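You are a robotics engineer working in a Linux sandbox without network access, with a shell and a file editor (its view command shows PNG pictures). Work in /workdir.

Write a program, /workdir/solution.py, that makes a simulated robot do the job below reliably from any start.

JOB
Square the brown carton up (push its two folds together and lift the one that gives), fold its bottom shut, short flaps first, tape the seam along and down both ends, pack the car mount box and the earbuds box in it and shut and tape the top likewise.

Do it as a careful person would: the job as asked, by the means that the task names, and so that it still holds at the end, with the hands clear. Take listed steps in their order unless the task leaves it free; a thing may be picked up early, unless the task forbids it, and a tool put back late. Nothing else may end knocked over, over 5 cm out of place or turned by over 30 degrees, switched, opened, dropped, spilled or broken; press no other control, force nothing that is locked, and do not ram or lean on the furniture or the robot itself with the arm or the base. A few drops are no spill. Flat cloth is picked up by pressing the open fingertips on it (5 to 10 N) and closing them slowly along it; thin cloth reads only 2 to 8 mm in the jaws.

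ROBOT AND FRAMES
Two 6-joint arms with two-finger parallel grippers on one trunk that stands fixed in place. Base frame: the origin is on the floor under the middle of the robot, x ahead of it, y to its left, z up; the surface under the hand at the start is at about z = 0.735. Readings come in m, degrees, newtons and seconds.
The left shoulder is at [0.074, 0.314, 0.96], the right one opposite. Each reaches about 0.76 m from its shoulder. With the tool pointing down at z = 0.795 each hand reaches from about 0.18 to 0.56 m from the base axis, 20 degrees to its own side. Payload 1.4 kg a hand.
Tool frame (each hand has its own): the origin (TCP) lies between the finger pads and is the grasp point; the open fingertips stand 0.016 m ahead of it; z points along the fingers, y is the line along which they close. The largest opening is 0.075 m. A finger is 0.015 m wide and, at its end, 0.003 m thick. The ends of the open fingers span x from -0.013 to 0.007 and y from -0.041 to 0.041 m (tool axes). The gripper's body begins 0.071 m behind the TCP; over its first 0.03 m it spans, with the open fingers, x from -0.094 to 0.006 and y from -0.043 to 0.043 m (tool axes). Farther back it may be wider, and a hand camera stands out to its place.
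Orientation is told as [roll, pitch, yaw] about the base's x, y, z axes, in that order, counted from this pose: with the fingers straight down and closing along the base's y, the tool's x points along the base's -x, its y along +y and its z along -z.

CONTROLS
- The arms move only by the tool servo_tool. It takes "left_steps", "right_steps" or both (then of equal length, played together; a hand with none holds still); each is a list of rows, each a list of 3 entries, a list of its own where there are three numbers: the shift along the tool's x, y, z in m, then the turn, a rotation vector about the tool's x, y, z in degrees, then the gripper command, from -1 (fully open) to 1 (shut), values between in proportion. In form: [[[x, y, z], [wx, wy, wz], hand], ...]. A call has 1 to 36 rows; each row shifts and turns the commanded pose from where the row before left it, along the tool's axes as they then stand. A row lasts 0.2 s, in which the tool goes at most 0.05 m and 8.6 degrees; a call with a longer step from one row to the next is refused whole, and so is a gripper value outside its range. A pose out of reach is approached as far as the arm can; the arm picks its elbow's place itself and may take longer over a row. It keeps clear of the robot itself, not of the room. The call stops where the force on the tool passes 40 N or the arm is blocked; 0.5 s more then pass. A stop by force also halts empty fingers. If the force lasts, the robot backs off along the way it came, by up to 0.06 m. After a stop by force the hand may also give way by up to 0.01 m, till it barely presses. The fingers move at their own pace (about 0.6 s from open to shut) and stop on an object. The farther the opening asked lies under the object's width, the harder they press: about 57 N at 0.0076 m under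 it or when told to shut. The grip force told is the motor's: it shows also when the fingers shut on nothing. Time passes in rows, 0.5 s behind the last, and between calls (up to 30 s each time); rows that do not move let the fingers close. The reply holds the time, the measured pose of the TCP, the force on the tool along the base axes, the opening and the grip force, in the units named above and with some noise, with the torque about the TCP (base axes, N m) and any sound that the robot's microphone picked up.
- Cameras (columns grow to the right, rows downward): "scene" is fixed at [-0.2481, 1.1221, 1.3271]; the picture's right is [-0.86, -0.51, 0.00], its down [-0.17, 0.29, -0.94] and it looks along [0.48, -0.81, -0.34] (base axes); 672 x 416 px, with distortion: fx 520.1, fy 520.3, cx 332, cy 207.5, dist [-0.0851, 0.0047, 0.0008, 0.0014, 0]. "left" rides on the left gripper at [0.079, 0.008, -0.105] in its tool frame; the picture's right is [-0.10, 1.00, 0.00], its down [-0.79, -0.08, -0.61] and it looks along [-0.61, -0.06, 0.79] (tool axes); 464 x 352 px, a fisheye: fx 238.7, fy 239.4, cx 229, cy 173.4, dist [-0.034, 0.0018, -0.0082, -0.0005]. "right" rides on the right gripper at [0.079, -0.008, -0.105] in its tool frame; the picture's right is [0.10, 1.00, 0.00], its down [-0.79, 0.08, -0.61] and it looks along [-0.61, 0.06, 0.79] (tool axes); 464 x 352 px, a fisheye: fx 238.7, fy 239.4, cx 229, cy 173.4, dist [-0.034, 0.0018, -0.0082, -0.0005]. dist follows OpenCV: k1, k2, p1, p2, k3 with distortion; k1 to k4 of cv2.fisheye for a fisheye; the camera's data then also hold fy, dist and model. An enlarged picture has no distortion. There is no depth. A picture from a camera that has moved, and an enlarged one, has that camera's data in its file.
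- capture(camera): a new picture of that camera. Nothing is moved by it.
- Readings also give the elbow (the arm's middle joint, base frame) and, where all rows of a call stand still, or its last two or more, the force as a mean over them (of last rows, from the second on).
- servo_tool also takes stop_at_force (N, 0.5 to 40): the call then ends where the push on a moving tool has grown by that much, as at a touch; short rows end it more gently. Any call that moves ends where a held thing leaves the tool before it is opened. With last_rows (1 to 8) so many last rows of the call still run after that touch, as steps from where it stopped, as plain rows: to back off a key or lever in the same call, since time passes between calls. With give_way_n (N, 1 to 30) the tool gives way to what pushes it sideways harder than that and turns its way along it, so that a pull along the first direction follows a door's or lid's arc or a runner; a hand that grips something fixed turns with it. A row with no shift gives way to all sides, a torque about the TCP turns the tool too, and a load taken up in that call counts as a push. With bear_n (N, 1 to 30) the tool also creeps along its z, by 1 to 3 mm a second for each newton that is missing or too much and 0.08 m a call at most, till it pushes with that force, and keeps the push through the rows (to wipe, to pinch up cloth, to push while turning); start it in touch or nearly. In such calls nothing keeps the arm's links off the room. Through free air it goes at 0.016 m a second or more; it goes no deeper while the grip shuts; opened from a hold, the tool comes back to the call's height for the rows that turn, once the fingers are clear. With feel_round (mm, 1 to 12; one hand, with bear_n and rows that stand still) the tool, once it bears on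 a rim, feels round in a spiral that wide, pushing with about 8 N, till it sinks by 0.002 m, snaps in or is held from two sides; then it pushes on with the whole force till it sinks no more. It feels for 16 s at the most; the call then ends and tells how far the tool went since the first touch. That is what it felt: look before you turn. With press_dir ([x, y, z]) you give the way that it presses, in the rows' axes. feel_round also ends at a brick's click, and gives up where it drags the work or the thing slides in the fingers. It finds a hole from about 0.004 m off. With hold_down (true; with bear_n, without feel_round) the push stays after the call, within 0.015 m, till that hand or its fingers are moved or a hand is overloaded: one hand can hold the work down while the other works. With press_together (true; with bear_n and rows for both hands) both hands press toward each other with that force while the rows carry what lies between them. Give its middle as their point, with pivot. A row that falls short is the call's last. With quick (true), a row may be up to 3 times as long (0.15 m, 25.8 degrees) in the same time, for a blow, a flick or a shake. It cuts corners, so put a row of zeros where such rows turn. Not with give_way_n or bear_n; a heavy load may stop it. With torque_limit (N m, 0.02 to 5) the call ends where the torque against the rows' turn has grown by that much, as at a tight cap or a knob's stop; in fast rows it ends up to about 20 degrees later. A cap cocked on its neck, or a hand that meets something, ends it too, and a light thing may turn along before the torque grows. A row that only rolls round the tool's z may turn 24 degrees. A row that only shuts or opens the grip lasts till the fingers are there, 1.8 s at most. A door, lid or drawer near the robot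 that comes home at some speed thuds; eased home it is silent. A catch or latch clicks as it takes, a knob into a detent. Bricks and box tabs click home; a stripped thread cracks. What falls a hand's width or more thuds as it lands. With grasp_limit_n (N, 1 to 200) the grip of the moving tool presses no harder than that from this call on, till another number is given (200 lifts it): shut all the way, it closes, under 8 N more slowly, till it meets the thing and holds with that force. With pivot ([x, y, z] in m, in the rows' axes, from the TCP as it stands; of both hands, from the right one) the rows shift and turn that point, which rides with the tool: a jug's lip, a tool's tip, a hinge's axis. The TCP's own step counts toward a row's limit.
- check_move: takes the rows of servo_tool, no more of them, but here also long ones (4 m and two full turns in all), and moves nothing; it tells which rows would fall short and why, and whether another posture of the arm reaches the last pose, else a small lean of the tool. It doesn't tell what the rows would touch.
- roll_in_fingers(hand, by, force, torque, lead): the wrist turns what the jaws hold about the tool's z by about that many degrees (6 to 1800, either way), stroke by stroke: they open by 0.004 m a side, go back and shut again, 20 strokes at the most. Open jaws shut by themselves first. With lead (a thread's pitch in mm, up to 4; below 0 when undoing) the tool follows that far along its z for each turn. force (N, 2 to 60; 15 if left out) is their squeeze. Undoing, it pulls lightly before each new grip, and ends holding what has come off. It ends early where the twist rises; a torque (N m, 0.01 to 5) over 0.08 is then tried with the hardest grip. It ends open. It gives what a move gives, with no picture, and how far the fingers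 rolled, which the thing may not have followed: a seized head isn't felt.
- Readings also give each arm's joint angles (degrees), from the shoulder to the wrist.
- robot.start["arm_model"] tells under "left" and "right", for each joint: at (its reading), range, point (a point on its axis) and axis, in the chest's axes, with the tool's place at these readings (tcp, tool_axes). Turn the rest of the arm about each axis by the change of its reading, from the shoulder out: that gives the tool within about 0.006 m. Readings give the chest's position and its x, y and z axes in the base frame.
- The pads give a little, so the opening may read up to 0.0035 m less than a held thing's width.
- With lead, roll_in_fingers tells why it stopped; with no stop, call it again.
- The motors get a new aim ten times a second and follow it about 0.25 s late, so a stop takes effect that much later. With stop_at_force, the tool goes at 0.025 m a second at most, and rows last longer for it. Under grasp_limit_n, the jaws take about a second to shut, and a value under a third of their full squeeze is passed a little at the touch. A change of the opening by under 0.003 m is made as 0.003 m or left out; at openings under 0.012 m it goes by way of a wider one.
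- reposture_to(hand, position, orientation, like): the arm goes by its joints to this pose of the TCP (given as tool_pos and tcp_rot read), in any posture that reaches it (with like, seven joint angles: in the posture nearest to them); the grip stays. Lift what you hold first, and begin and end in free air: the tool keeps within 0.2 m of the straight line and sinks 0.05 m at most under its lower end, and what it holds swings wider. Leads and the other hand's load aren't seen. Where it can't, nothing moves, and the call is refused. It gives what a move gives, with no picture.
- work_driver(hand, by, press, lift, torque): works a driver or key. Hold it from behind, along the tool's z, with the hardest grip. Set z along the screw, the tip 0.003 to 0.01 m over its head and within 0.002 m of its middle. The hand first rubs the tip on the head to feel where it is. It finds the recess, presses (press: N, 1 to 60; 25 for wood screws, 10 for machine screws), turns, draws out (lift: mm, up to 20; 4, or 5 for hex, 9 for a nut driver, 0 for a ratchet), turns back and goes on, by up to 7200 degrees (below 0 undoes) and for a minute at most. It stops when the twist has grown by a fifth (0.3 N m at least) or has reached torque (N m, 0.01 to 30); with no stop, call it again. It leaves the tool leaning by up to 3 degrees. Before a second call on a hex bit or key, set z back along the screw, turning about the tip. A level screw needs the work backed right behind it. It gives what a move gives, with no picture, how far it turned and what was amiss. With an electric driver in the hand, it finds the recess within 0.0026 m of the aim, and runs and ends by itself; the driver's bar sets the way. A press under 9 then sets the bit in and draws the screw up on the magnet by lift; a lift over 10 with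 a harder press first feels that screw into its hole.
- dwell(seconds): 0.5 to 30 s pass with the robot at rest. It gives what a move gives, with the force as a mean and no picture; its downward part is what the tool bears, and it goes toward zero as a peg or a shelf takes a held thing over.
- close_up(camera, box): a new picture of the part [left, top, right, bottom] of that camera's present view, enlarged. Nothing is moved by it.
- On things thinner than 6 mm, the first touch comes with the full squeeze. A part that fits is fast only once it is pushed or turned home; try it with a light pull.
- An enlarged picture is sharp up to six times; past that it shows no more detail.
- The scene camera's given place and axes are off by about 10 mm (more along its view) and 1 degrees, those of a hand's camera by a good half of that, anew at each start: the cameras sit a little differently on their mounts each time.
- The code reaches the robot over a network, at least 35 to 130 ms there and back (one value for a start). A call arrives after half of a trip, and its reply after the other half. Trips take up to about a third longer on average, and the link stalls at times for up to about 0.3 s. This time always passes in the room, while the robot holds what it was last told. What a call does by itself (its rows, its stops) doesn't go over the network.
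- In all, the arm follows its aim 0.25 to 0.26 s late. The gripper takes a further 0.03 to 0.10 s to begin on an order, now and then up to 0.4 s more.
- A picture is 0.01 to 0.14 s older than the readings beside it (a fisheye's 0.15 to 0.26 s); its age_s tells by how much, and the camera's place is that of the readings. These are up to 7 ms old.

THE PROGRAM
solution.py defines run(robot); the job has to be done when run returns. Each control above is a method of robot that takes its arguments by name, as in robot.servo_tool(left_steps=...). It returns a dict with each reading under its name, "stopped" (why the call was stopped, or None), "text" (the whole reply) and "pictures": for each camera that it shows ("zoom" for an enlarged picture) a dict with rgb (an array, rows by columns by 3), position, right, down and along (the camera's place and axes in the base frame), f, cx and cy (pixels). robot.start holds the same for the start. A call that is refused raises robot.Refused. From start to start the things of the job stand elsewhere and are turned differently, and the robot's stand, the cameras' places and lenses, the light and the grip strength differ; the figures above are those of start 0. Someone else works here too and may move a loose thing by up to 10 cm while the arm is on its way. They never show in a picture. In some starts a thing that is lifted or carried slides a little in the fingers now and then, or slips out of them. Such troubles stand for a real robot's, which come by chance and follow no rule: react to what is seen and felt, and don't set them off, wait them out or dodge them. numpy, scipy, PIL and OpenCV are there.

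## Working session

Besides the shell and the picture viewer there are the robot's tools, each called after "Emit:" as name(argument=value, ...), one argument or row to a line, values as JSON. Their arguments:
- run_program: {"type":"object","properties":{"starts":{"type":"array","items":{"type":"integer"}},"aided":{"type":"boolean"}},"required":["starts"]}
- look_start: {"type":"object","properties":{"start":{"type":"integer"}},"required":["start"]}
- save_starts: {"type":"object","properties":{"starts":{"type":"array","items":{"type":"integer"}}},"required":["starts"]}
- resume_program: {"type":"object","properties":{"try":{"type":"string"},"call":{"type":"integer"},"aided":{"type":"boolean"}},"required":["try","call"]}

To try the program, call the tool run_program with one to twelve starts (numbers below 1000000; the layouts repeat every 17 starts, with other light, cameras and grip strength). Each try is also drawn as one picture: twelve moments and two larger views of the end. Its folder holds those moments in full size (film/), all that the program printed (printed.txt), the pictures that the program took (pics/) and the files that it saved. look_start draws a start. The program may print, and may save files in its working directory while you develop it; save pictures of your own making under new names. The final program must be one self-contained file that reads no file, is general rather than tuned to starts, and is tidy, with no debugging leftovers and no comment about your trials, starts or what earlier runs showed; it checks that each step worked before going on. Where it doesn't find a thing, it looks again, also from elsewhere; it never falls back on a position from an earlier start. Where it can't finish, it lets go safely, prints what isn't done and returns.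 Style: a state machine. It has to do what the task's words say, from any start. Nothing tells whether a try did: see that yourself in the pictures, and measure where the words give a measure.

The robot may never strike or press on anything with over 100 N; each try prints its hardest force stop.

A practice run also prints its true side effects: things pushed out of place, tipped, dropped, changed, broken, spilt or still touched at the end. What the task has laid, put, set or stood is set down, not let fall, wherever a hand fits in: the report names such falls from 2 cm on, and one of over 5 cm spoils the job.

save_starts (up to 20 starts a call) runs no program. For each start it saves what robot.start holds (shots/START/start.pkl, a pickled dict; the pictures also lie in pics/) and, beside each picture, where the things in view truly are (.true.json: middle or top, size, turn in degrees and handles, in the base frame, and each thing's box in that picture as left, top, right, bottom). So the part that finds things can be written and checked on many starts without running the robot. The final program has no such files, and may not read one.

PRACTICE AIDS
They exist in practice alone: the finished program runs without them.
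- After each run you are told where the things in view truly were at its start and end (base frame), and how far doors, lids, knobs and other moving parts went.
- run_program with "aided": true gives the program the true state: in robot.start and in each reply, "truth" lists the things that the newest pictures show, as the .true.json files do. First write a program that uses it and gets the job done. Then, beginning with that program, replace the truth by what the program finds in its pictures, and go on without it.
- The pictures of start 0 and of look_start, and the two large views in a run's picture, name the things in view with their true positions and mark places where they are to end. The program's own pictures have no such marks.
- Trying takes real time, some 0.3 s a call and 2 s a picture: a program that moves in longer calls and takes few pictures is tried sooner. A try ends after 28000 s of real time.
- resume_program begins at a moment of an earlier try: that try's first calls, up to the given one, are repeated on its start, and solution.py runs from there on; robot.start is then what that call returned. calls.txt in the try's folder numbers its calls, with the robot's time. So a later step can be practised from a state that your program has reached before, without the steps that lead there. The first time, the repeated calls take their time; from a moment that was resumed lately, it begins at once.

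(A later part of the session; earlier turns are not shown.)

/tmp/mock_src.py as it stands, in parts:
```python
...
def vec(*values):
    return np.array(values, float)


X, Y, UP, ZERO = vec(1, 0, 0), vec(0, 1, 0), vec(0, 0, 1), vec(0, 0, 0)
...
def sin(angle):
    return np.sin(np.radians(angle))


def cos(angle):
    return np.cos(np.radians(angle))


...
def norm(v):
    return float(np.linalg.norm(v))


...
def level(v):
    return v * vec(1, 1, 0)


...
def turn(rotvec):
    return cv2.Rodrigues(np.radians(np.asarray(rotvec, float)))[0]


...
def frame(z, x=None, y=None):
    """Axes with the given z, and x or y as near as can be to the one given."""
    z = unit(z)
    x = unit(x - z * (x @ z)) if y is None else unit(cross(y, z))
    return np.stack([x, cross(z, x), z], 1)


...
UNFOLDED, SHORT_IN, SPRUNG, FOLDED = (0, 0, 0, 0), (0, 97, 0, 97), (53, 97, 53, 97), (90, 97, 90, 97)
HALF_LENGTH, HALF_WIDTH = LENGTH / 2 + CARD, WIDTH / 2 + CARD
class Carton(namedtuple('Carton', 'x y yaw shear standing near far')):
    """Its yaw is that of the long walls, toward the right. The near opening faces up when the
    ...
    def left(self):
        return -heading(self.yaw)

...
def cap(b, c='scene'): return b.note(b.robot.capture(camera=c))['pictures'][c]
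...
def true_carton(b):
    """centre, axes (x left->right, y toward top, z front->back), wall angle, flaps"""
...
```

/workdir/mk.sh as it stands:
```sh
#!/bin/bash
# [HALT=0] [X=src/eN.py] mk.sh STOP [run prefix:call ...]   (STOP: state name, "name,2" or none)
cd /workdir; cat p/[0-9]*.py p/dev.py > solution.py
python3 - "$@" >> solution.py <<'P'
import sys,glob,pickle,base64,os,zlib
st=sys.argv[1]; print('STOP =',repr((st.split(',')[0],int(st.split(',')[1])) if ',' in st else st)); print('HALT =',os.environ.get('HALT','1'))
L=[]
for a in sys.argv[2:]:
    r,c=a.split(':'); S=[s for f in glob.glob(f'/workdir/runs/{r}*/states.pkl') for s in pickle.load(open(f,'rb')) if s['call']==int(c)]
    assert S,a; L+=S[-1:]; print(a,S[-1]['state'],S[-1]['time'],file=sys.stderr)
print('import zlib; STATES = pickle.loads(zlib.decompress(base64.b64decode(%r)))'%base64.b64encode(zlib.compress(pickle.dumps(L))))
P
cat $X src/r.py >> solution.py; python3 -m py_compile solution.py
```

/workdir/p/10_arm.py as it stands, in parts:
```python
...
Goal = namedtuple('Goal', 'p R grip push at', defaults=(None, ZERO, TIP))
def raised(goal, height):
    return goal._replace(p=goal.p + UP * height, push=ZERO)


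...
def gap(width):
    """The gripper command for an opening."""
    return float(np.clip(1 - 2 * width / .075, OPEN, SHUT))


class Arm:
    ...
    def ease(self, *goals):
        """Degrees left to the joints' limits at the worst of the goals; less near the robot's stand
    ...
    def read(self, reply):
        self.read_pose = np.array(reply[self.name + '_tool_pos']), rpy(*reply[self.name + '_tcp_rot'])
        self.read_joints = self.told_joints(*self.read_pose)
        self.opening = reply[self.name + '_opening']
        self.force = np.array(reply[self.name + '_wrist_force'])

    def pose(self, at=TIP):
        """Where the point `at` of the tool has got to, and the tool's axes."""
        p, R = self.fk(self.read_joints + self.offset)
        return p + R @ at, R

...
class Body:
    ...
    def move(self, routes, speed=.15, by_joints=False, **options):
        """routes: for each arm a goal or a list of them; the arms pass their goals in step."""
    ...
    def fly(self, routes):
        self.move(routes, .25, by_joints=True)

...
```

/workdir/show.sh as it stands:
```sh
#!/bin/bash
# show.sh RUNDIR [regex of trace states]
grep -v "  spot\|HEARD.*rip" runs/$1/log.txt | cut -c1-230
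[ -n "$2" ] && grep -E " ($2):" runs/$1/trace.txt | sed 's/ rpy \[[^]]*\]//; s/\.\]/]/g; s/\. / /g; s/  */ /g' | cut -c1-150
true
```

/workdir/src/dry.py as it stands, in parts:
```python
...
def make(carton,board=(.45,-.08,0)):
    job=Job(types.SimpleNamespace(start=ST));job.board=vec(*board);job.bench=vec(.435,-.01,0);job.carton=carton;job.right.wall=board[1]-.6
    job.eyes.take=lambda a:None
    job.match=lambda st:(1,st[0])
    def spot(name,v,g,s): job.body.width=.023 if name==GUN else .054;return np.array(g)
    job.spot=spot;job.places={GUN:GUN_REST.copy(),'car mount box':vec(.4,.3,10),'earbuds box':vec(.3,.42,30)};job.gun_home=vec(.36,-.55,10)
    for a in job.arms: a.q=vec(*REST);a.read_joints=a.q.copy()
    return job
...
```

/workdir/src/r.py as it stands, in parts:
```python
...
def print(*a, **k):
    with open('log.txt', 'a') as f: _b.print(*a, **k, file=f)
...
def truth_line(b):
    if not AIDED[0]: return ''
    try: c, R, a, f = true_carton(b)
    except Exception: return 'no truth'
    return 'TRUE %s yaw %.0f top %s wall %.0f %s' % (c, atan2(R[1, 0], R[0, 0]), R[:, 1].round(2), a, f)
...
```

```bash
cd /workdir && ./show.sh 069_start3 | sed "s/{'kb.*}//; s/ q \[.*//"
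```

```text
-- 9 {'lean': 51, 'width': 0, 'share': 0} [24, 15]
TRUE [ 0.437 -0.042  0.867] yaw 87 top [-0. -0. -1.] wall 88 {'kb': 90
 clamp t=486.6 l tip [0.445 0.071 0.855] rpy [  71.  -23. -142.] err [-1. -6.  3.] F [ 0.3 10.1 -1.5] o 0.0
 clamp t=486.6 r tip [ 0.428 -0.156  0.853] rpy [-71. -23. 134.] err [-3.  2.  1.] F [ -1.  -10.4   2.7] o 0.0
TRUE [ 0.438 -0.041  0.867] yaw 88 top [-0. -0. -1.] wall 88 {'kb': 90
 lift t=488.2 l tip [0.445 0.072 0.88 ] rpy [  71.  -23. -142.] err [-2. -5.  3.] F [ 1.2  8.1 -3.4] o 0.0
 lift t=488.2 r tip [ 0.428 -0.156  0.879] rpy [-71. -23. 134.] err [-2.  2.  2.] F [-1.1 -9.2 -2.8] o 0.0
-- 16 {'lean': 51, 'width': 0.055, 'share': 0} [24, 15]
TRUE [ 0.438 -0.042  0.867] yaw 89 top [-0.  0. -1.] wall 88 {'kb': 90
 clamp t=494.9 l tip [0.443 0.068 0.855] rpy [  71.  -23. -143.] err [-3. -8.  3.] F [ 1.5 16.3 -0.3] o 0.0551
 clamp t=494.9 r tip [ 0.427 -0.155  0.853] rpy [-70. -23. 135.] err [-3.  4.  1.] F [ -1.2 -15.3  -2.5] o 0.055
TRUE [ 0.439 -0.042  0.867] yaw 89 top [-0.  0. -1.] wall 88 {'kb': 90
 lift t=496.5 l tip [0.442 0.068 0.881] rpy [  71.  -23. -143.] err [-4. -8.  4.] F [ 1.6 16.6 -3.2] o 0.0551
 lift t=496.5 r tip [ 0.428 -0.155  0.88 ] rpy [-71. -23. 135.] err [-2.  4.  3.] F [ -0.5 -15.4  -3.8] o 0.055
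-- 9 {'lean': 62, 'width': 0.055, 'share': 0} [23, 20]
TRUE [ 0.439 -0.043  0.868] yaw 88 top [-0.  0. -1.] wall 88 {'kb': 90
 clamp t=502.4 l tip [0.445 0.069 0.853] rpy [  75.  -26. -154.] err [-2. -6.  1.] F [-2.2  9.4  2.2] o 0.0551
 clamp t=502.4 r tip [ 0.43  -0.157  0.854] rpy [-76. -26. 146.] err [-1.  3.  2.] F [-0.6 -8.7  0.4] o 0.055
TRUE [ 0.44  -0.043  0.893] yaw 88 top [-0.01 -0.01 -1.  ] wall 88 {'k
 lift t=503.9 l tip [0.447 0.069 0.878] rpy [  76.  -27. -154.] err [-1. -6.  1.] F [ 1.6  8.8 -5.3] o 0.0551
 lift t=503.9 r tip [ 0.43  -0.157  0.88 ] rpy [-75. -26. 146.] err [-1.  2.  3.] F [-0.2 -7.6 -3.9] o 0.055
-- 9 {'lean': 62, 'width': 0, 'share': 0} [23, 20]
TRUE [ 0.439 -0.043  0.868] yaw 88 top [-0.  0. -1.] wall 88 {'kb': 90
 clamp t=509.6 l tip [0.444 0.068 0.851] rpy [  75.  -26. -154.] err [-3. -6. -1.] F [-1.6  9.   1. ] o 0.0
 clamp t=509.6 r tip [ 0.431 -0.157  0.855] rpy [-76. -26. 146.] err [-1.  3.  3.] F [ -1.  -10.    1.6] o 0.0
TRUE [ 0.439 -0.043  0.892] yaw 89 top [-0.01 -0.   -1.  ] wall 88 {'k
 lift t=511.1 l tip [0.444 0.068 0.876] rpy [  75.  -27. -154.] err [-3. -6. -1.] F [ 1.4  9.3 -2.7] o 0.0
 lift t=511.1 r tip [ 0.431 -0.157  0.881] rpy [-76. -26. 146.] err [-0.  3.  4.] F [-0.9 -8.9 -3.5] o 0.0
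-- 9 {'lean': 62, 'width': 0.055, 'share': 0.5} [30, 27]
TRUE [ 0.439 -0.045  0.867] yaw 88 top [-0.  0. -1.] wall 88 {'kb': 90
 clamp t=517.6 l tip [0.447 0.066 0.854] rpy [  31.  -59. -121.] err [-1. -7.  2.] F [-5.   8.1  1.4] o 0.0554
 clamp t=517.6 r tip [ 0.43  -0.159  0.854] rpy [-31. -59. 114.] err [-2.  2.  2.] F [ 1.4 -8.1 -2.5] o 0.055
TRUE [ 0.439 -0.045  0.867] yaw 88 top [-0. -0. -1.] wall 88 {'kb': 90
 lift t=519.2 l tip [0.445 0.067 0.879] rpy [  31.  -59. -121.] err [-2. -7.  2.] F [-0.1  7.1 -2. ] o 0.0554
 lift t=519.2 r tip [ 0.43  -0.159  0.88 ] rpy [-32. -59. 114.] err [-2.  2.  3.] F [-1.5 -8.6 -2.1] o 0.055
-- 9 {'lean': 40, 'width': 0.055, 'share': 0.5} [49, 45]
TRUE [ 0.44  -0.045  0.869] yaw 88 top [ 0.01  0.   -1.  ] wall 88 {'k
 clamp t=525.0 l tip [0.449 0.069 0.857] rpy [  22.  -39. -110.] err [ 2. -4.  5.] F [-2.3 14.  -0.2] o 0.0554
 clamp t=525.0 r tip [ 0.433 -0.161  0.856] rpy [-21. -39. 101.] err [2. 1. 4.] F [  0.6 -14.9  -0.8] o 0.055
TRUE [ 0.433 -0.045  0.887] yaw 88 top [-0.03  0.   -1.  ] wall 88 {'k
 lift t=526.6 l tip [0.443 0.068 0.875] rpy [  20.  -40. -109.] err [-5. -4. -2.] F [ 1.7 12.8 -3.3] o 0.0554
 lift t=526.6 r tip [ 0.428 -0.161  0.876] rpy [-20. -40. 101.] err [-4.  2. -1.] F [ -2.2 -13.   -3. ] o 0.055
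-- 22 {'lean': 55, 'width': 0.055, 'share': 0} [23, 16]
TRUE [ 0.437 -0.047  0.868] yaw 89 top [ 0.  0. -1.] wall 88 {'kb': 90
 clamp t=533.9 l tip [0.442 0.062 0.855] rpy [  73.  -24. -147.] err [ -2. -11.   3.] F [-0.8 22.3 -1.2] o 0.0554
 clamp t=533.9 r tip [ 0.424 -0.157  0.852] rpy [-72. -25. 139.] err [-4.  5. -0.] F [ -3.2 -21.3   0.8] o 0.055
TRUE [ 0.437 -0.047  0.891] yaw 89 top [-0.01  0.01 -1.  ] wall 88 {'k
 lift t=535.5 l tip [0.441 0.062 0.879] rpy [  73.  -25. -147.] err [ -3. -11.   2.] F [ 0.4 22.9 -4.5] o 0.0554
 lift t=535.5 r tip [ 0.424 -0.157  0.874] rpy [-71. -25. 138.] err [-5.  5. -3.] F [ -2.1 -22.3  -4.2] o 0.055
== turn_over t=539 call 320
```

```bash
cd /workdir && cat > /tmp/a.py <<'E'
exec(open('/workdir/src/dry.py').read())
job=make(Carton(.43,-.0,-90,90,True,FOLDED,UNFOLDED))
for flip in (1,-1):
  for lean in (45,51,62,70,80,90):
    row=[]
    for a in (-120,-105,-90,-75,-60,-45,-30,-15,0,15,30,45,60):
        arm=job.left; u=Y; inward=-u; way=turn(u*a)@-UP
        z=inward*sin(lean)+way*cos(lean)
        g=Goal(vec(.43,.117,.85),frame(z,x=(-inward*cos(lean)+way*sin(lean))*flip))
        row.append('%4d'%arm.ease(g))
    print(flip,lean,''.join(row))
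E
python3 /tmp/a.py; grep -n "finger\|pad" -i mock/*.py | head -20
```

```text
1 45  -63 -55 -39 -12  16  25  38  46  44  28   4 -31 -43
1 51  -62 -53 -38 -12  17  26  38  41  38  31   8 -19 -43
1 62  -58 -48 -32  -9  18  28  30  28  26  25  14  -9 -42
1 70  -54 -43 -27  -6  19  21  20  19  18  17  16  -3 -26
1 80  -49 -36 -20  -1   9   9   9   8   8   7   7   3 -16
1 90  -15 -14 -13 -11  -8  -6  -3  -1  -1  -1  -1  -1  -1
-1 45  -56 -44 -26  -2  24  23  23  22  22  23  12  -7 -28
-1 51  -53 -39 -22   0  25  25  24  24  24  24  15  -3 -22
-1 62  -46 -32 -14   6  26  26  26  26  26  25  21   3 -13
-1 70  -41 -26  -8  11  17  17  17  17  18  18  18   8  -7
-1 80  -35 -19  -1   7   7   7   7   7   8   8   8   8   0
-1 90   -1  -1  -1  -1  -1 -16 -31 -46 -61 -47 -32 -17 -15
mock/bot.py:85:            r.update({h+'_tool_pos':p.round(4).tolist(),h+'_tcp_rot':to_rpy(R).round(1).tolist(),h+'_wrist_force':w[:3].round(1).tolist(),h+'_mean force':w[:3].round(1).tolist(),h+'_torque':w[3:].round(2).tolist(),h+'_opening':round(max(0,s.d.joint(h+'a').qpos[0]*2),4),h+'_finger_force':abs(s.d.joint(h+'a').qfrc_applied[0]),h+'_joint angles':np.insert(q,2,0).round(1).tolist()})
```

```bash
cd /workdir && cat > src/e70.py <<'E'

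def experiment(job):
    self = job; b = job.body
    def clamp(arm, height, force, lean, width, a, flip, off=.004):
        u = carton.left
        inward, way = -u * arm.side, turn(u * a) @ -UP
        centre = level(carton.centre) + UP * height
        return Goal(centre - inward * (HALF_LENGTH + off), frame(inward * sin(lean) + way * cos(lean), x=-inward * flip), gap(width), inward * force)
    carton = job.carton; z = .852; was = 0
    for force, lean, width, a, flip in ((9, 62, .055, -15, 1), (9, 68, .055, -60, 1), (9, 68, .055, -15, 1), (9, 68, .055, 30, 1), (9, 62, .075, -15, 1), (9, 62, 0, -15, 1),
                                        (9, 52, .055, -60, -1), (9, 52, .055, -15, -1), (9, 52, .055, 30, -1), (9, 64, .055, -60, -1), (9, 64, .055, -15, -1), (9, 64, .055, 30, -1)):
        k = dict(lean=lean, width=width, a=a, flip=flip)
        print('--', force, k, [round(arm.ease(clamp(arm, z, 0, **k))) for arm in self.arms])
        try:
            if flip != was:
                if was: b.move({arm: raised(last[arm], .16) for arm in self.arms})
                b.fly({arm: clamp(arm, z + .16, 0, off=.05, **k) for arm in self.arms}); was = flip
            last = {arm: clamp(arm, z, 0, off=.025, **k) for arm in self.arms}
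            b.move(last)
            b.move({arm: [clamp(arm, z, 0, **k), clamp(arm, z, force, **k)] for arm in self.arms}, .04)
            b.move({arm: clamp(arm, z + .025, force, **k) for arm in self.arms}, .04)
            cap(b); print('   ', truth_line(b)[:58], 'span %.0f' % (norm(self.left.pose()[0] - self.right.pose()[0]) * 1000), self.left.force, self.right.force)
            b.move({arm: [clamp(arm, z, force, **k), clamp(arm, z, 0, **k), clamp(arm, z, 0, off=.025, **k)] for arm in self.arms}, .04)
        except Trouble as t: print('TROUBLE', t)
        c = true_carton(b)[0]; carton = carton._replace(x=c[0], y=c[1])
E
X=src/e70.py ./mk.sh pack 066_start3:277
```

```text
066_start3:277 turn_over 480.1
```

Emit:
resume_program(
  try="066_start3",
  call=277,
  aided=true,
)

```text
start 3: the program ran to its end; ended at 582 s after 63 calls; force stops 0; side effects: tape gun is still touched; picture: runs/070_start3/film.png
truly, at the start (base frame, m): brown carton middle [0.328, -0.148, 0.743], turned -90.0 degrees; car mount box middle [0.257, 0.044, 0.765], turned -131.0 degrees; brown carton inside top [0.284, -0.148, 0.819], turned -90.0 degrees; earbuds box middle [0.46, 0.151, 0.757], turned 121.0 degrees; brown carton back wall middle [0.329, -0.298, 0.752], turned to 178.0 degrees (shut 90.0, open 0.0); packing board middle [0.378, -0.223, 0.738], turned -90.0 degrees; brown carton back bottom flap middle [0.24, -0.298, 0.752], turned to 0.0 degrees (shut 90.0, open 0.0); brown carton back top flap middle [0.417, -0.297, 0.752], turned to 0.0 degrees (shut 90.0, open 0.0); brown carton left wall middle [0.328, -0.113, 0.749], turned to 2.0 degrees (shut 90.0, open 0.0); brown carton front bottom flap middle [0.24, -0.148, 0.743],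 turned to 0.0 degrees (shut 90.0, open 0.0); brown carton front top flap middle [0.417, -0.148, 0.743], turned to 0.0 degrees (shut 90.0, open 0.0); brown carton left bottom flap middle [0.243, -0.113, 0.749], turned to 0.0 degrees (shut 90.0, open 0.0); brown carton left top flap middle [0.413, -0.112, 0.749], turned to 0.0 degrees (shut 90.0, open 0.0); short pink lead middle [0.419, 0.588, 0.737]; narrow pink plug middle [0.502, 0.569, 0.739], turned -90.0 degrees; short blue lead middle [0.419, 0.673, 0.737]
truly, at the end (base frame, m): brown carton middle [0.526, -0.061, 0.867], turned 88.0 degrees; car mount box middle [0.243, 0.14, 0.765], turned -30.0 degrees; brown carton inside top [0.449, -0.058, 0.912], turned 88.0 degrees; earbuds box middle [0.462, 0.219, 0.757], turned 86.0 degrees; brown carton left wall middle [0.445, -0.167, 0.867], turned to 87.6 degrees (shut 90.0, open 0.0); brown carton right wall middle [0.453, 0.057, 0.867], turned to 87.6 degrees (shut 90.0, open 0.0); brown carton left bottom flap middle [0.448, -0.129, 0.914], turned to 90.2 degrees (shut 90.0, open 0.0); brown carton right top flap middle [0.453, 0.057, 0.783], turned to 0.0 degrees (shut 90.0, open 0.0); brown carton left top flap middle [0.445, -0.167, 0.783], turned to -0.0 degrees (shut 90.0, open 0.0); brown carton right bottom flap middle [0.45, 0.019, 0.914], turned to 90.6 degrees (shut 90.0, open 0.0); brown carton front bottom flap middle [0.487, -0.059, 0.918], turned to 90.1 degrees (shut 90.0, open 0.0); packing board middle [0.379, -0.223, 0.738], turned -90.0 degrees; brown carton back bottom flap middle [0.41, -0.051, 0.918], turned to 90.0 degrees (shut 90.0, open 0.0); brown carton back wall middle [0.372, -0.049, 0.867], turned to 92.4 degrees (shut 90.0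, open 0.0); brown carton front top flap middle [0.525, -0.061, 0.779], turned to 0.9 degrees (shut 90.0, open 0.0); red tape gun middle [0.466, -0.375, 0.77], turned 87.0 degrees
truly, parts that move: brown carton back wall turns from 90 (shut) to 0 (open) degrees: 178 at the start, 92.4 to 178 on the way, 92.4 at the end; brown carton back bottom flap turns from 90 (shut) to 0 (open) degrees: 0 at the start, 0 to 90.3 on the way, 90 at the end; brown carton back top flap turns from 90 (shut) to 0 (open) degrees: 0 at the start, -1.3 to 0.3 on the way, -0.5 at the end; brown carton left wall turns from 90 (shut) to 0 (open) degrees: 2 at the start, 2 to 87.6 on the way, 87.6 at the end; brown carton front bottom flap turns from 90 (shut) to 0 (open) degrees: 0 at the start, 0 to 90.3 on the way, 90.1 at the end; brown carton front top flap turns from 90 (shut) to 0 (open) degrees: 0 at the start, 0 to 0.9 on the way, 0.9 at the end; brown carton left bottom flap turns from 90 (shut) to 0 (open) degrees: 0 at the start, 0 to 90.4 on the way, 90.2 at the end; brown carton left top flap turns from 90 (shut) to 0 (open) degrees: 0 at the start, 0 to 0 on the way, -0 at the end
```

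```bash
cd /workdir && ./show.sh 070_start3 | sed "s/{'kb.*}//; s/ q \[.*//"
```

```text
-- 9 {'lean': 62, 'width': 0.055, 'a': -15, 'flip': 1} [29, 28]
    TRUE [ 0.436 -0.041  0.867] yaw 88 top [-0.  0. -1.] wall  span 226 [ 1.2  7.2 -2.3] [-0.5 -7.8 -1.8]
-- 9 {'lean': 68, 'width': 0.055, 'a': -60, 'flip': 1} [22, 21]
    TRUE [ 0.436 -0.041  0.893] yaw 88 top [-0.01 -0.   -1.  ] span 226 [ 1.4  7.8 -3.7] [ 0.9 -7.8 -3.3]
-- 9 {'lean': 68, 'width': 0.055, 'a': -15, 'flip': 1} [23, 21]
    TRUE [ 0.435 -0.041  0.867] yaw 89 top [-0. -0. -1.] wall  span 225 [-1.1  7.6 -2.2] [  1.  -10.   -2.4]
-- 9 {'lean': 68, 'width': 0.055, 'a': 30, 'flip': 1} [17, 14]
    TRUE [ 0.434 -0.042  0.867] yaw 88 top [-0. -0. -1.] wall  span 225 [ 8.1 11.  -1. ] [  1.7 -10.6  -0.4]
-- 9 {'lean': 62, 'width': 0.075, 'a': -15, 'flip': 1} [30, 27]
    TRUE [ 0.434 -0.043  0.867] yaw 88 top [-0.  0. -1.] wall  span 226 [ 0.4  8.1 -3.4] [-1.  -7.1 -3.3]
-- 9 {'lean': 62, 'width': 0, 'a': -15, 'flip': 1} [30, 27]
    TRUE [ 0.434 -0.044  0.867] yaw 89 top [-0. -0. -1.] wall  span 226 [ 1.4  9.1 -1.9] [-1.3 -7.7 -2. ]
-- 9 {'lean': 52, 'width': 0.055, 'a': -60, 'flip': -1} [24, 27]
    TRUE [ 0.439 -0.046  0.868] yaw 88 top [-0.  0. -1.] wall  span 229 [ 2.5  8.4 -3.3] [ 0.  -8.9 -3.3]
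-- 9 {'lean': 52, 'width': 0.055, 'a': -15, 'flip': -1} [21, 30]
    TRUE [ 0.445 -0.048  0.867] yaw 88 top [-0. -0. -1.] wall  span 228 [ 0.5  9.5 -2.1] [-0.9 -8.1 -1.8]
-- 9 {'lean': 52, 'width': 0.055, 'a': 30, 'flip': -1} [12, 12]
    TRUE [ 0.445 -0.05   0.867] yaw 88 top [-0. -0. -1.] wall  span 229 [ 2.7  8.9 -2.2] [ 1.3 -9.2 -2.7]
-- 9 {'lean': 64, 'width': 0.055, 'a': -60, 'flip': -1} [24, 21]
    TRUE [ 0.444 -0.051  0.888] yaw 89 top [-0.03  0.02 -1.  ] span 228 [ 1.1  7.3 -2.9] [ 2.  -7.4 -1.3]
-- 9 {'lean': 64, 'width': 0.055, 'a': -15, 'flip': -1} [21, 23]
    TRUE [ 0.448 -0.053  0.867] yaw 88 top [-0.  0. -1.] wall  span 227 [ 0.7  8.5 -1.5] [ 0.1 -8.3 -2.2]
-- 9 {'lean': 64, 'width': 0.055, 'a': 30, 'flip': -1} [21, 14]
    TRUE [ 0.449 -0.056  0.868] yaw 88 top [-0.   -0.01 -1.  ] span 227 [ 0.3  8.  -2.3] [ 0.7 -9.7 -1.8]
== turn_over t=582 call 340
```

```bash
cd /workdir && for r in runs/05[0-6]_*; do [ -f $r/log.txt ] && echo $r && sed -n '/== place_flat/,/== square/p' $r/log.txt | cut -c1-150; done | head -70; grep -E "place_flat" runs/055_start12/trace.txt | sed 's/\.\]/]/g; s/\. / /g; s/  */ /g' | cut -c1-150 | head -24
```

```text
runs/051_start0
== place_flat t=54 call 34
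  see #37 q=0.89 (0.439 -0.093 yaw -90 sh 2 ly (0, 0, 0, 0)) 0.1s TRUE [ 0.435 -0.085  0.747] yaw -90 top [ 1.   -0.    0.01] wall 2 {}
== square t=56 call 37
runs/051_start3
== place_flat t=76 call 50
  see #53 q=0.96 (0.325 -0.224 yaw -90 sh 2 ly (0, 0, 0, 0)) 0.1s TRUE [ 0.329 -0.223  0.747] yaw -90 top [1.   0.   0.01] wall 2 {}
  see #63 q=0.96 (0.397 -0.166 yaw -92 sh 2 ly (0, 0, 0, 0)) 0.2s TRUE [ 0.401 -0.165  0.747] yaw -91 top [ 1.   -0.02  0.01] wall 2 {}
  see #73 q=0.91 (0.418 -0.146 yaw -91 sh 2 ly (0, 0, 0, 0)) 0.1s TRUE [ 0.424 -0.147  0.747] yaw -91 top [ 1.   -0.01  0.01] wall 2 {}
== square t=110 call 73
runs/051_start5
== place_flat t=73 call 50
  see #53 q=0.92 (0.516 -0.257 yaw -61 sh 2 ly (0, 0, 0, 0)) 0.1s TRUE [ 0.528 -0.252  0.748] yaw -61 top [0.87 0.49 0.01] wall 2 {}
  see #63 q=0.79 (0.452 -0.177 yaw -90 sh 2 ly (0, 0, 0, 0)) 1.1s TRUE [ 0.469 -0.177  0.748] yaw -89 top [1.   0.02 0.01] wall 2 {}
  see #73 q=0.87 (0.440 -0.141 yaw -90 sh 2 ly (0, 0, 0, 0)) 0.9s TRUE [ 0.455 -0.142  0.748] yaw -89 top [1.   0.02 0.01] wall 2 {}
== square t=107 call 73
runs/051_start7
== place_flat t=67 call 41
  see #44 q=0.96 (0.477 -0.090 yaw -89 sh 2 ly (0, 0, 0, 0)) 0.1s TRUE [ 0.487 -0.092  0.747] yaw -90 top [1.   0.01 0.01] wall 2 {}
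  see #54 q=0.89 (0.447 -0.091 yaw -90 sh 2 ly (0, 0, 0, 0)) 0.1s TRUE [ 0.457 -0.092  0.747] yaw -90 top [1.   0.   0.01] wall 2 {}
== square t=83 call 54
runs/054_start3
runs/055_start0
== place_flat t=54 call 34
  see #37 q=0.89 (0.439 -0.096 yaw -90 sh 2 ly (0, 0, 0, 0)) 0.2s TRUE [ 0.435 -0.085  0.747] yaw -90 top [ 1.   -0.    0.01] wall 2 {}
== square t=57 call 37
runs/055_start12
== place_flat t=80 call 50
  see #53 q=0.93 (0.388 -0.278 yaw -14 sh 2 ly (0, 0, 0, 0)) 0.1s TRUE [ 0.4   -0.275  0.748] yaw -14 top [0.24 0.97 0.  ] wall 2 {}
  see #63 q=0.86 (0.388 -0.212 yaw -55 sh 2 ly (0, 0, 0, 0)) 0.9s TRUE [ 0.399 -0.211  0.748] yaw -56 top [ 0.82  0.57 -0.  ] wall 2 {}
  see #73 q=0.89 (0.392 -0.149 yaw -91 sh 2 ly (0, 0, 0, 0)) 0.1s TRUE [ 0.403 -0.15   0.748] yaw -91 top [ 1.   -0.01  0.01] wall 2 {}
  see #83 q=0.95 (0.434 -0.139 yaw -90 sh 2 ly (0, 0, 0, 0)) 0.1s TRUE [ 0.447 -0.139  0.747] yaw -90 top [ 1.   -0.01  0.01] wall 2 {}
== square t=126 call 83
runs/055_start5
== place_flat t=74 call 50
  see #53 q=0.91 (0.516 -0.257 yaw -61 sh 2 ly (0, 0, 0, 0)) 0.1s TRUE [ 0.528 -0.252  0.748] yaw -61 top [0.87 0.49 0.01] wall 2 {}
  see #63 q=0.82 (0.438 -0.152 yaw -88 sh 2 ly (0, 0, 0, 0)) 0.9s TRUE [ 0.456 -0.152  0.748] yaw -87 top [1.   0.06 0.01] wall 2 {}
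== square t=92 call 63
runs/055_start7
== place_flat t=58 call 34
  see #37 q=0.97 (0.477 -0.090 yaw -89 sh 2 ly (0, 0, 0, 0)) 0.1s TRUE [ 0.487 -0.092  0.747] yaw -90 top [1.   0.01 0.01] wall 2 {}
  see #47 q=0.91 (0.448 -0.090 yaw -89 sh 2 ly (0, 0, 0, 0)) 0.1s TRUE [ 0.458 -0.092  0.747] yaw -89 top [1.   0.01 0.01] wall 2 {}
== square t=75 call 47
runs/056_start12
#54 t=86 place_flat:1093 l n=14 p [ 0.338 -0.165 0.813] rpy [ -0 -38 -59] err [-3 -2 0] rot [-0 0 -0] F [-1 2 1] o 0.000
#54 t=86 place_flat:1093 r n=14 p [ 0.434 -0.394 0.812] rpy [ -0 -17 -14] err [-0 -1 -2] rot [-0 -0 0] F [ 0 -0 2] o 0.000
#55 t=87 place_flat:1094 l n=6 p [ 0.337 -0.165 0.759] rpy [ -0 -38 -59] err [-4 -1 6] rot [ 0 0 -0] F [ 1 -1 11] o 0.000
#55 t=87 place_flat:1094 r n=6 p [ 0.43 -0.393 0.751] rpy [ -0 -16 -14] err [-5 0 -2] rot [-0 1 -0] F [ 1 -2 5] o 0.000
#56 t=90 place_flat:1095 l n=13 p [ 0.438 -0.084 0.756] rpy [ -0 -37 -46] err [-2 -4 3] rot [-0 0 -1] F [-8 3 8] o 0.000
#56 t=90 place_flat:1095 r n=13 p [ 0.341 -0.306 0.751] rpy [ 1 -9 -2] err [-5 3 -2] rot [ 1 1 -0] F [ 4 -2 -0] o 0.000
#57 t=91 place_flat:1096 l n=1 p [ 0.438 -0.084 0.757] rpy [ -1 -38 -46] err [-3 -7 3] rot [-0 0 -1] F [-1 -3 5] o 0.000
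#57 t=91 place_flat:1096 r n=1 p [ 0.341 -0.307 0.751] rpy [ 1 -8 -2] err [-10 5 -2] rot [ 1 2 -0] F [-3 -1 4] o 0.000
#58 t=92 place_flat:1096 l n=1 p [ 0.438 -0.083 0.757] rpy [ -2 -38 -45] err [ -4 -10 4] rot [-1 1 -1] F [ 1 -6 4] o 0.000
#58 t=92 place_flat:1096 r n=1 p [ 0.341 -0.308 0.751] rpy [ 1 -7 -2] err [-15 6 -2] rot [1 3 0] F [-1 0 3] o 0.000
#59 t=93 place_flat:1096 l n=1 p [ 0.44 -0.082 0.758] rpy [ -2 -38 -45] err [ -4 -12 5] rot [-2 1 -2] F [ 0 -4 2] o 0.000
#59 t=93 place_flat:1096 r n=1 p [ 0.341 -0.308 0.751] rpy [ 1 -6 -2] err [-20 8 -3] rot [1 4 0] F [-3 0 6] o 0.000
#60 t=95 place_flat:1097 l n=7 p [ 0.439 -0.087 0.82 ] rpy [ -2 -39 -45] err [-1 -7 7] rot [-2 0 -1] F [ 1 1 -2] o 0.000
#60 t=95 place_flat:1097 r n=7 p [ 0.347 -0.31 0.814] rpy [ -0 -10 -2] err [ 1 -1 1] rot [-0 -0 -0] F [ 1 0 -3] o 0.000
#64 t=101 place_flat:1093 l n=10 p [ 0.344 -0.076 0.816] rpy [ -0 -28 -53] err [-0 -2 3] rot [-0 0 -0] F [-3 4 -0] o 0.000
#64 t=101 place_flat:1093 r n=10 p [ 0.433 -0.35 0.813] rpy [ 0 -16 -8] err [ 0 0 -0] rot [0 0 0] F [-3 -0 2] o 0.000
#65 t=102 place_flat:1094 l n=5 p [ 0.341 -0.074 0.755] rpy [ -1 -28 -53] err [-3 0 2] rot [ 0 1 -0] F [-0 1 8] o 0.000
#65 t=102 place_flat:1094 r n=5 p [ 0.427 -0.349 0.751] rpy [ -0 -14 -8] err [-5 1 -2] rot [-0 1 -0] F [ 2 -1 9] o 0.000
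#66 t=106 place_flat:1095 l n=13 p [0.446 0 0.753] rpy [ 1 -31 -38] err [ 5 -3 -0] rot [-0 -1 -0] F [-2 -2 2] o 0.000
#66 t=106 place_flat:1095 r n=13 p [ 0.345 -0.274 0.752] rpy [ 0 -9 5] err [-8 -1 -1] rot [ 0 1 -0] F [ 4 -2 0] o 0.000
#67 t=106 place_flat:1096 l n=1 p [0.443 0.003 0.755] rpy [ 1 -32 -38] err [ 8 -3 1] rot [-0 -2 0] F [ 2 -4 -2] o 0.000
#67 t=106 place_flat:1096 r n=1 p [ 0.346 -0.274 0.751] rpy [ 0 -7 5] err [-15 -1 -2] rot [-0 3 -0] F [-4 -4 5] o 0.000
#68 t=107 place_flat:1096 l n=1 p [0.44 0.005 0.755] rpy [ 1 -31 -38] err [ 7 -1 1] rot [-0 -1 0] F [ 3 -3 0] o 0.000
#68 t=107 place_flat:1096 r n=1 p [ 0.347 -0.274 0.751] rpy [ 0 -6 5] err [-20 -2 -2] rot [-0 4 -0] F [-4 -2 5] o 0.000
```

```bash
cd /workdir && cat > src/e70.py <<'E'

def experiment(job):
    self = job; b = job.body
    def clamp(arm, height, force=9, lean=64, width=.055, a=-60, flip=1, off=.004, dx=0):
        u = carton.left
        inward, way = -u * arm.side, turn(u * a) @ -UP
        centre = level(carton.centre) + UP * height + X * dx
        return Goal(centre - inward * (HALF_LENGTH + off), frame(inward * sin(lean) + way * cos(lean), x=-inward * flip), gap(width), inward * force)
    carton = job.carton; z = .852
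    def go(tag, *a, speed=.04, **k):
        b.move({arm: clamp(arm, *a, **k) for arm in self.arms}, speed)
        if tag: cap(b); print('   ', tag, truth_line(b)[:60], 'span %.0f' % (norm(self.left.pose()[0] - self.right.pose()[0]) * 1000), self.left.pose()[0], self.left.force, self.right.force)
    def again(**k):
        nonlocal carton
        go('', z, 0, **k); go('', z, 0, off=.025, **k)
        c = true_carton(b)[0]; carton = carton._replace(x=c[0], y=c[1])
    b.fly({arm: clamp(arm, z + .16, 0, off=.05, a=-15) for arm in self.arms})
    go('', z, 0, off=.025, a=-15, speed=.15); go('', z, 0, a=-15); go('clamp', z, a=-15)
    go('fwd', z, a=-15, dx=.02); go('back', z, a=-15, dx=-.01); go('twist', z, a=0, dx=-.01); go('untwist', z, a=-15, dx=-.01); go('slow lift', z + .015, a=-15, dx=-.01, speed=.006)
    again(a=-15)
    go('', z, 0, off=.025); go('', z, 0); go('clamp', z); go('lift', z + .02); go('back', z + .02, dx=-.025); go('turn', z + .03, dx=-.025, a=-45); go('turn', z + .04, dx=-.025, a=-30)
    go('turn', z + .04, dx=-.025, a=-15); go('lift', z + .055, dx=-.025, a=-15); go('turn', z + .035, dx=-.025, a=10); go('turn', z + .0, dx=-.025, a=30)
E
X=src/e70.py ./mk.sh pack 066_start3:277
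```

```text
066_start3:277 turn_over 480.1
```

Emit:
resume_program(
  try="066_start3",
  call=277,
  aided=true,
)

```text
start 3: the program ran to its end; ended at 517 s after 37 calls; force stops 0; side effects: carton right is still touched; carton left is still touched; picture: runs/071_start3/film.png
truly, at the start (base frame, m): brown carton middle [0.328, -0.148, 0.743], turned -90.0 degrees; car mount box middle [0.257, 0.044, 0.765], turned -131.0 degrees; brown carton inside top [0.284, -0.148, 0.819], turned -90.0 degrees; earbuds box middle [0.46, 0.151, 0.757], turned 121.0 degrees; brown carton back wall middle [0.329, -0.298, 0.752], turned to 178.0 degrees (shut 90.0, open 0.0); packing board middle [0.378, -0.223, 0.738], turned -90.0 degrees; brown carton back bottom flap middle [0.24, -0.298, 0.752], turned to 0.0 degrees (shut 90.0, open 0.0); brown carton back top flap middle [0.417, -0.297, 0.752], turned to 0.0 degrees (shut 90.0, open 0.0); brown carton left wall middle [0.328, -0.113, 0.749], turned to 2.0 degrees (shut 90.0, open 0.0); brown carton front bottom flap middle [0.24, -0.148, 0.743], turned to 0.0 degrees (shut 90.0, open 0.0); brown carton front top flap middle [0.417, -0.148, 0.743], turned to 0.0 degrees (shut 90.0, open 0.0); brown carton left bottom flap middle [0.243, -0.113, 0.749], turned to 0.0 degrees (shut 90.0, open 0.0); brown carton left top flap middle [0.413, -0.112, 0.749], turned to 0.0 degrees (shut 90.0, open 0.0); short pink lead middle [0.419, 0.588, 0.737]; narrow pink plug middle [0.502, 0.569, 0.739], turned -90.0 degrees; short blue lead middle [0.419, 0.673, 0.737]
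truly, at the end (base frame, m): brown carton middle [0.49, -0.047, 0.867], turned 88.0 degrees; car mount box middle [0.243, 0.14, 0.765], turned -30.0 degrees; brown carton inside top [0.413, -0.044, 0.912], turned 88.0 degrees; earbuds box middle [0.462, 0.219, 0.757], turned 86.0 degrees; brown carton left wall middle [0.409, -0.153, 0.867], turned to 87.6 degrees (shut 90.0, open 0.0); brown carton right wall middle [0.416, 0.071, 0.867], turned to 87.6 degrees (shut 90.0, open 0.0); brown carton left bottom flap middle [0.412, -0.115, 0.914], turned to 90.2 degrees (shut 90.0, open 0.0); brown carton right top flap middle [0.416, 0.07, 0.783], turned to 0.0 degrees (shut 90.0, open 0.0); brown carton right bottom flap middle [0.414, 0.032, 0.914], turned to 90.8 degrees (shut 90.0, open 0.0); brown carton left top flap middle [0.409, -0.153, 0.783], turned to -0.0 degrees (shut 90.0, open 0.0); packing board middle [0.379, -0.223, 0.738], turned -90.0 degrees; brown carton front bottom flap middle [0.451, -0.045, 0.918], turned to 90.2 degrees (shut 90.0, open 0.0); brown carton back bottom flap middle [0.374, -0.037, 0.918], turned to 90.2 degrees (shut 90.0, open 0.0); brown carton back wall middle [0.336, -0.036, 0.867], turned to 92.4 degrees (shut 90.0, open 0.0); brown carton front top flap middle [0.489, -0.047, 0.779], turned to 1.5 degrees (shut 90.0, open 0.0); brown carton back top flap middle [0.337, -0.036, 0.779], turned to 1.4 degrees (shut 90.0, open 0.0)
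truly, parts that move: brown carton back wall turns from 90 (shut) to 0 (open) degrees: 178 at the start, 92.4 to 178 on the way, 92.4 at the end; brown carton back bottom flap turns from 90 (shut) to 0 (open) degrees: 0 at the start, 0 to 90.3 on the way, 90.2 at the end; brown carton back top flap turns from 90 (shut) to 0 (open) degrees: 0 at the start, -0.3 to 1.4 on the way, 1.4 at the end; brown carton left wall turns from 90 (shut) to 0 (open) degrees: 2 at the start, 2 to 87.6 on the way, 87.6 at the end; brown carton front bottom flap turns from 90 (shut) to 0 (open) degrees: 0 at the start, 0 to 90.3 on the way, 90.2 at the end; brown carton front top flap turns from 90 (shut) to 0 (open) degrees: 0 at the start, 0 to 1.5 on the way, 1.5 at the end; brown carton left bottom flap turns from 90 (shut) to 0 (open) degrees: 0 at the start, 0 to 90.4 on the way, 90.2 at the end; brown carton left top flap turns from 90 (shut) to 0 (open) degrees: 0 at the start, 0 to 0 on the way, -0 at the end
```

```bash
cd /workdir && ./show.sh 071_start3 | sed "s/{'kb.*}//; s/ q \[.*//"
```

```text
    clamp TRUE [ 0.436 -0.041  0.867] yaw 88 top [-0.  0. -1.] wall 88 span 226 [0.444 0.071 0.855] [ 3.8  8.3 -1.1] [ 1.7 -9.4 -1.1]
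    fwd TRUE [ 0.437 -0.039  0.867] yaw 88 top [-0. -0. -1.] wall 88 span 226 [0.464 0.071 0.854] [2.3 7.8 1.3] [-5.5 -7.4 -0.4]
    back TRUE [ 0.437 -0.041  0.867] yaw 88 top [-0.  0. -1.] wall 88 span 226 [0.436 0.072 0.853] [ 3.6  9.2 -1.9] [ 2.5 -8.  -2.1]
    twist TRUE [ 0.437 -0.041  0.867] yaw 88 top [-0. -0. -1.] wall 88 span 227 [0.436 0.072 0.853] [-3.2  5.9  0.2] [-2.  -6.4 -0.1]
    untwist TRUE [ 0.437 -0.042  0.867] yaw 88 top [-0.  0. -1.] wall 88 span 226 [0.434 0.071 0.855] [ 4.2  8.2 -2. ] [ 2.  -7.3 -1.1]
    slow lift TRUE [ 0.437 -0.042  0.867] yaw 88 top [-0. -0. -1.] wall 88 span 226 [0.435 0.071 0.869] [-0.4  7.5 -1.9] [-2.1 -5.6 -2.4]
    clamp TRUE [ 0.438 -0.042  0.867] yaw 88 top [-0.  0. -1.] wall 88 span 226 [0.442 0.07  0.849] [ 0.1 10.1 -2. ] [-1.1 -8.9  0.8]
    lift TRUE [ 0.438 -0.042  0.89 ] yaw 88 top [-0. -0. -1.] wall 88 span 226 [0.443 0.069 0.872] [ 0.9  8.9 -5.8] [ 1.2 -7.8 -3. ]
    back TRUE [ 0.411 -0.041  0.887] yaw 89 top [-0.01  0.   -1.  ] w span 227 [0.414 0.071 0.869] [ 2.5  7.7 -1.5] [ 1.1 -7.1 -2.6]
    turn TRUE [ 0.409 -0.041  0.867] yaw 89 top [-0. -0. -1.] wall 88 span 227 [0.419 0.071 0.885] [ 1.1  7.5 -2. ] [-2.  -5.8 -1.8]
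    turn TRUE [ 0.409 -0.041  0.867] yaw 88 top [-0. -0. -1.] wall 88 span 227 [0.418 0.071 0.894] [-2.2  6.4 -2.1] [-4.  -4.7 -1.1]
    turn TRUE [ 0.412 -0.041  0.868] yaw 89 top [-0.01  0.   -1.  ] w span 226 [0.42 0.07 0.9 ] [-4.7  7.1  0.4] [-4.  -6.4  0.3]
    lift TRUE [ 0.411 -0.041  0.867] yaw 89 top [-0.  0. -1.] wall 88 span 226 [0.418 0.07  0.911] [ 1.2  7.7 -3.2] [-2.9 -4.3 -3. ]
    turn TRUE [ 0.413 -0.041  0.867] yaw 88 top [-0.  0. -1.] wall 88 span 226 [0.425 0.07  0.899] [-4.3  6.4  0.7] [-6.7 -3.2 -1.4]
    turn TRUE [ 0.413 -0.041  0.867] yaw 88 top [-0.  0. -1.] wall 88 span 227 [0.421 0.071 0.852] [-6.4  6.5  0.2] [-2.9 -6.   0.6]
== turn_over t=516 call 314
```

```bash
cd /workdir; cat > src/e70.py <<'E'

def experiment(job):
    self = job; b = job.body
    def clamp(arm, height, force=6, lean=64, width=0, a=-68, flip=1, off=.004, dx=0):
        u = carton.left
        inward, way = -u * arm.side, turn(u * a) @ -UP
        centre = level(carton.centre) + UP * height + carton.away * dx
        return Goal(centre - inward * (HALF_LENGTH + off), frame(inward * sin(lean) + way * cos(lean), x=-inward * flip), gap(width), inward * force)
    carton = job.carton; z = .856
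    def go(tag, *a, speed=.04, **k):
        b.move({arm: clamp(arm, *a, **k) for arm in self.arms}, speed)
        if tag: cap(b); print('   ', tag, truth_line(b)[:60], 'span %.0f' % (norm(self.left.pose()[0] - self.right.pose()[0]) * 1000), self.left.pose()[0], self.left.force, self.right.force, [round(arm.ease(clamp(arm, *a, **k))) for arm in self.arms])
    b.fly({arm: clamp(arm, z + .12, 0, off=.05, dx=-.05) for arm in self.arms})
    go('', z, 0, off=.025, dx=-.05, speed=.15); go('', z, 0, dx=-.05); go('clamp', z, dx=-.05)
    for h, dx in ((.876, -.04), (.895, -.02), (.91, 0), (.925, .02), (.935, .02), (.935, .05), (.905, .06), (.885, .07), (.868, .07)):
        go('lift', h, dx=dx)
    go('open', .868, 0, dx=.07); go('', .868, 0, off=.03, dx=.07); go('away', .98, 0, off=.05, dx=.0, speed=.15)
E
X=src/e70.py ./mk.sh pack 066_start3:277
```

```text
066_start3:277 turn_over 480.1
```

Emit:
resume_program(
  try="066_start3",
  call=277,
  aided=true,
)

```text
start 3: the program ran to its end; ended at 505 s after 28 calls; force stops 0; side effects: none; picture: runs/072_start3/film.png
truly, at the start (base frame, m): brown carton middle [0.328, -0.148, 0.743], turned -90.0 degrees; car mount box middle [0.257, 0.044, 0.765], turned -131.0 degrees; brown carton inside top [0.284, -0.148, 0.819], turned -90.0 degrees; earbuds box middle [0.46, 0.151, 0.757], turned 121.0 degrees; brown carton back wall middle [0.329, -0.298, 0.752], turned to 178.0 degrees (shut 90.0, open 0.0); packing board middle [0.378, -0.223, 0.738], turned -90.0 degrees; brown carton back bottom flap middle [0.24, -0.298, 0.752], turned to 0.0 degrees (shut 90.0, open 0.0); brown carton back top flap middle [0.417, -0.297, 0.752], turned to 0.0 degrees (shut 90.0, open 0.0); brown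 carton left wall middle [0.328, -0.113, 0.749], turned to 2.0 degrees (shut 90.0, open 0.0); brown carton front bottom flap middle [0.24, -0.148, 0.743], turned to 0.0 degrees (shut 90.0, open 0.0); brown carton front top flap middle [0.417, -0.148, 0.743], turned to 0.0 degrees (shut 90.0, open 0.0); brown carton left bottom flap middle [0.243, -0.113, 0.749], turned to 0.0 degrees (shut 90.0, open 0.0); brown carton left top flap middle [0.413, -0.112, 0.749], turned to 0.0 degrees (shut 90.0, open 0.0); short pink lead middle [0.419, 0.588, 0.737]; narrow pink plug middle [0.502, 0.569, 0.739], turned -90.0 degrees; short blue lead middle [0.419, 0.673, 0.737]
truly, at the end (base frame, m): brown carton middle [0.482, -0.049, 0.743], turned 90.0 degrees; car mount box middle [0.243, 0.14, 0.765], turned -30.0 degrees; earbuds box middle [0.462, 0.219, 0.757], turned 86.0 degrees; brown carton left top flap middle [0.396, -0.157, 0.82], turned to -0.0 degrees (shut 90.0, open 0.0); brown carton left wall middle [0.481, -0.158, 0.82], turned to 87.6 degrees (shut 90.0, open 0.0); brown carton right wall middle [0.483, 0.066, 0.82], turned to 87.6 degrees (shut 90.0, open 0.0); brown carton right top flap middle [0.398, 0.066, 0.819], turned to 0.0 degrees (shut 90.0, open 0.0); brown carton back top flap middle [0.393, -0.042, 0.896], turned to -0.2 degrees (shut 90.0, open 0.0); brown carton back wall middle [0.482, -0.043, 0.896], turned to 92.4 degrees (shut 90.0, open 0.0); brown carton right bottom flap middle [0.529, 0.027, 0.821], turned to 89.9 degrees (shut 90.0, open 0.0); brown carton left bottom flap middle [0.528, -0.12, 0.818], turned to 89.9 degrees (shut 90.0, open 0.0); brown carton back bottom flap middle [0.532, -0.043, 0.858], turned to 90.2 degrees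 (shut 90.0, open 0.0); red tape gun middle [0.426, -0.361, 0.77], turned 55.0 degrees; packing board middle [0.379, -0.223, 0.738], turned -90.0 degrees; brown carton front bottom flap middle [0.532, -0.049, 0.781], turned to 90.2 degrees (shut 90.0, open 0.0); brown carton front top flap middle [0.393, -0.048, 0.744], turned to 1.2 degrees (shut 90.0, open 0.0)
truly, parts that move: brown carton back wall turns from 90 (shut) to 0 (open) degrees: 178 at the start, 92.4 to 178 on the way, 92.4 at the end; brown carton back bottom flap turns from 90 (shut) to 0 (open) degrees: 0 at the start, 0 to 90.3 on the way, 90.2 at the end; brown carton back top flap turns from 90 (shut) to 0 (open) degrees: 0 at the start, -0.3 to 0 on the way, -0.2 at the end; brown carton left wall turns from 90 (shut) to 0 (open) degrees: 2 at the start, 2 to 87.6 on the way, 87.6 at the end; brown carton front bottom flap turns from 90 (shut) to 0 (open) degrees: 0 at the start, 0 to 90.3 on the way, 90.2 at the end; brown carton front top flap turns from 90 (shut) to 0 (open) degrees: 0 at the start, 0 to 1.2 on the way, 1.2 at the end; brown carton left bottom flap turns from 90 (shut) to 0 (open) degrees: 0 at the start, 0 to 90.4 on the way, 89.9 at the end; brown carton left top flap turns from 90 (shut) to 0 (open) degrees: 0 at the start, 0 to 0 on the way, -0 at the end
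```

```bash
cd /workdir && ./show.sh 072_start3 | sed "s/{'kb.*}//; s/ q \[.*//"
```

```text
!! reach left [0.398 0.101 0.856] [  80.  -20. -156.] [ 11.  35. 159. -87.  33. -85.] 0.9
!! reach right [ 0.379 -0.175  0.856] [-80. -20. 148.] [ -3.  35. 168. -91.  27. -89.] -3.2
!! reach left [0.397 0.096 0.856] [  80.  -20. -156.] [ 13.  36. 159. -88.  34. -84.] 0.3
!! reach right [ 0.38  -0.159  0.856] [-80. -20. 148.] [  1.  37. 168. -95.  31. -86.] -7.5
    clamp TRUE [ 0.437 -0.043  0.867] yaw 87 top [-0.  0. -1.] wall 88 span 230 [0.39  0.076 0.842] [ 0.4  4.5 -2.1] [ 0.5 -6.6  1. ] [-1, -9]
!! reach left [0.399 0.08  0.861] [  80.  -20. -156.] [ 16.  34. 158. -87.  38. -82.] 1.1
!! reach right [ 0.383 -0.154  0.861] [-80. -20. 148.] [  3.  34. 167. -94.  32. -85.] -5.7
    lift TRUE [ 0.463 -0.038  0.889] yaw 90 top [-0.33 -0.03 -0.94] w span 230 [0.406 0.077 0.88 ] [-1.4  3.2  0.1] [-1.3 -5.6 -5.4] [8, 3]
    lift TRUE [ 0.485 -0.039  0.893] yaw 92 top [-0.53 -0.05 -0.84] w span 230 [0.427 0.075 0.897] [-0.6  4.8 -5.2] [-1.7 -2.5 -4.8] [17, 13]
    lift TRUE [ 0.445 -0.037  0.841] yaw 91 top [-0.96 -0.03  0.28] w span 230 [0.444 0.072 0.909] [ 0.4  3.2 -5.3] [ 0.  -3.6 -3.4] [25, 18]
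    lift TRUE [ 0.465 -0.037  0.855] yaw 91 top [-0.96 -0.04  0.28] w span 230 [0.463 0.071 0.923] [-0.8  4.6 -3.5] [ 0.  -3.3 -3.8] [32, 23]
    lift TRUE [ 0.464 -0.037  0.864] yaw 91 top [-0.96 -0.04  0.28] w span 230 [0.462 0.071 0.934] [-1.2  5.1 -4.8] [ 0.1 -5.2 -3.3] [33, 24]
    lift TRUE [ 0.495 -0.04   0.863] yaw 90 top [-0.96 -0.04  0.29] w span 229 [0.494 0.068 0.932] [-4.3  6.   0.8] [-3.5 -6.2  0.1] [32, 28]
    lift TRUE [ 0.504 -0.039  0.842] yaw 90 top [-0.95 -0.02  0.32] w span 229 [0.507 0.07  0.909] [-2.3  5.7  2.9] [-3.4 -3.4  3. ] [32, 28]
    lift TRUE [ 0.513 -0.044  0.832] yaw 90 top [-0.94  0.    0.35] w span 228 [0.518 0.07  0.889] [-2.5  6.7  1.7] [-4.4 -4.5  5.9] [29, 26]
    lift TRUE [ 0.516 -0.045  0.833] yaw 90 top [-0.93  0.01  0.37] w span 228 [0.521 0.069 0.889] [-3.5  6.7  4.6] [-3.  -5.5  6.8] [26, 22]
    open TRUE [ 0.482 -0.046  0.82 ] yaw 90 top [-1.    0.01 -0.  ] w span 238 [0.522 0.072 0.873] [-1.6  1.   1.3] [ 1.9 -0.4 -1.7] [26, 22]
    away TRUE [ 0.482 -0.046  0.82 ] yaw 90 top [-1.    0.01 -0.  ] w span 326 [0.448 0.121 0.98 ] [ 3.4 -0.4 -1.1] [ 2.7  1.2 -2.9] [25, 19]
== turn_over t=505 call 305
```

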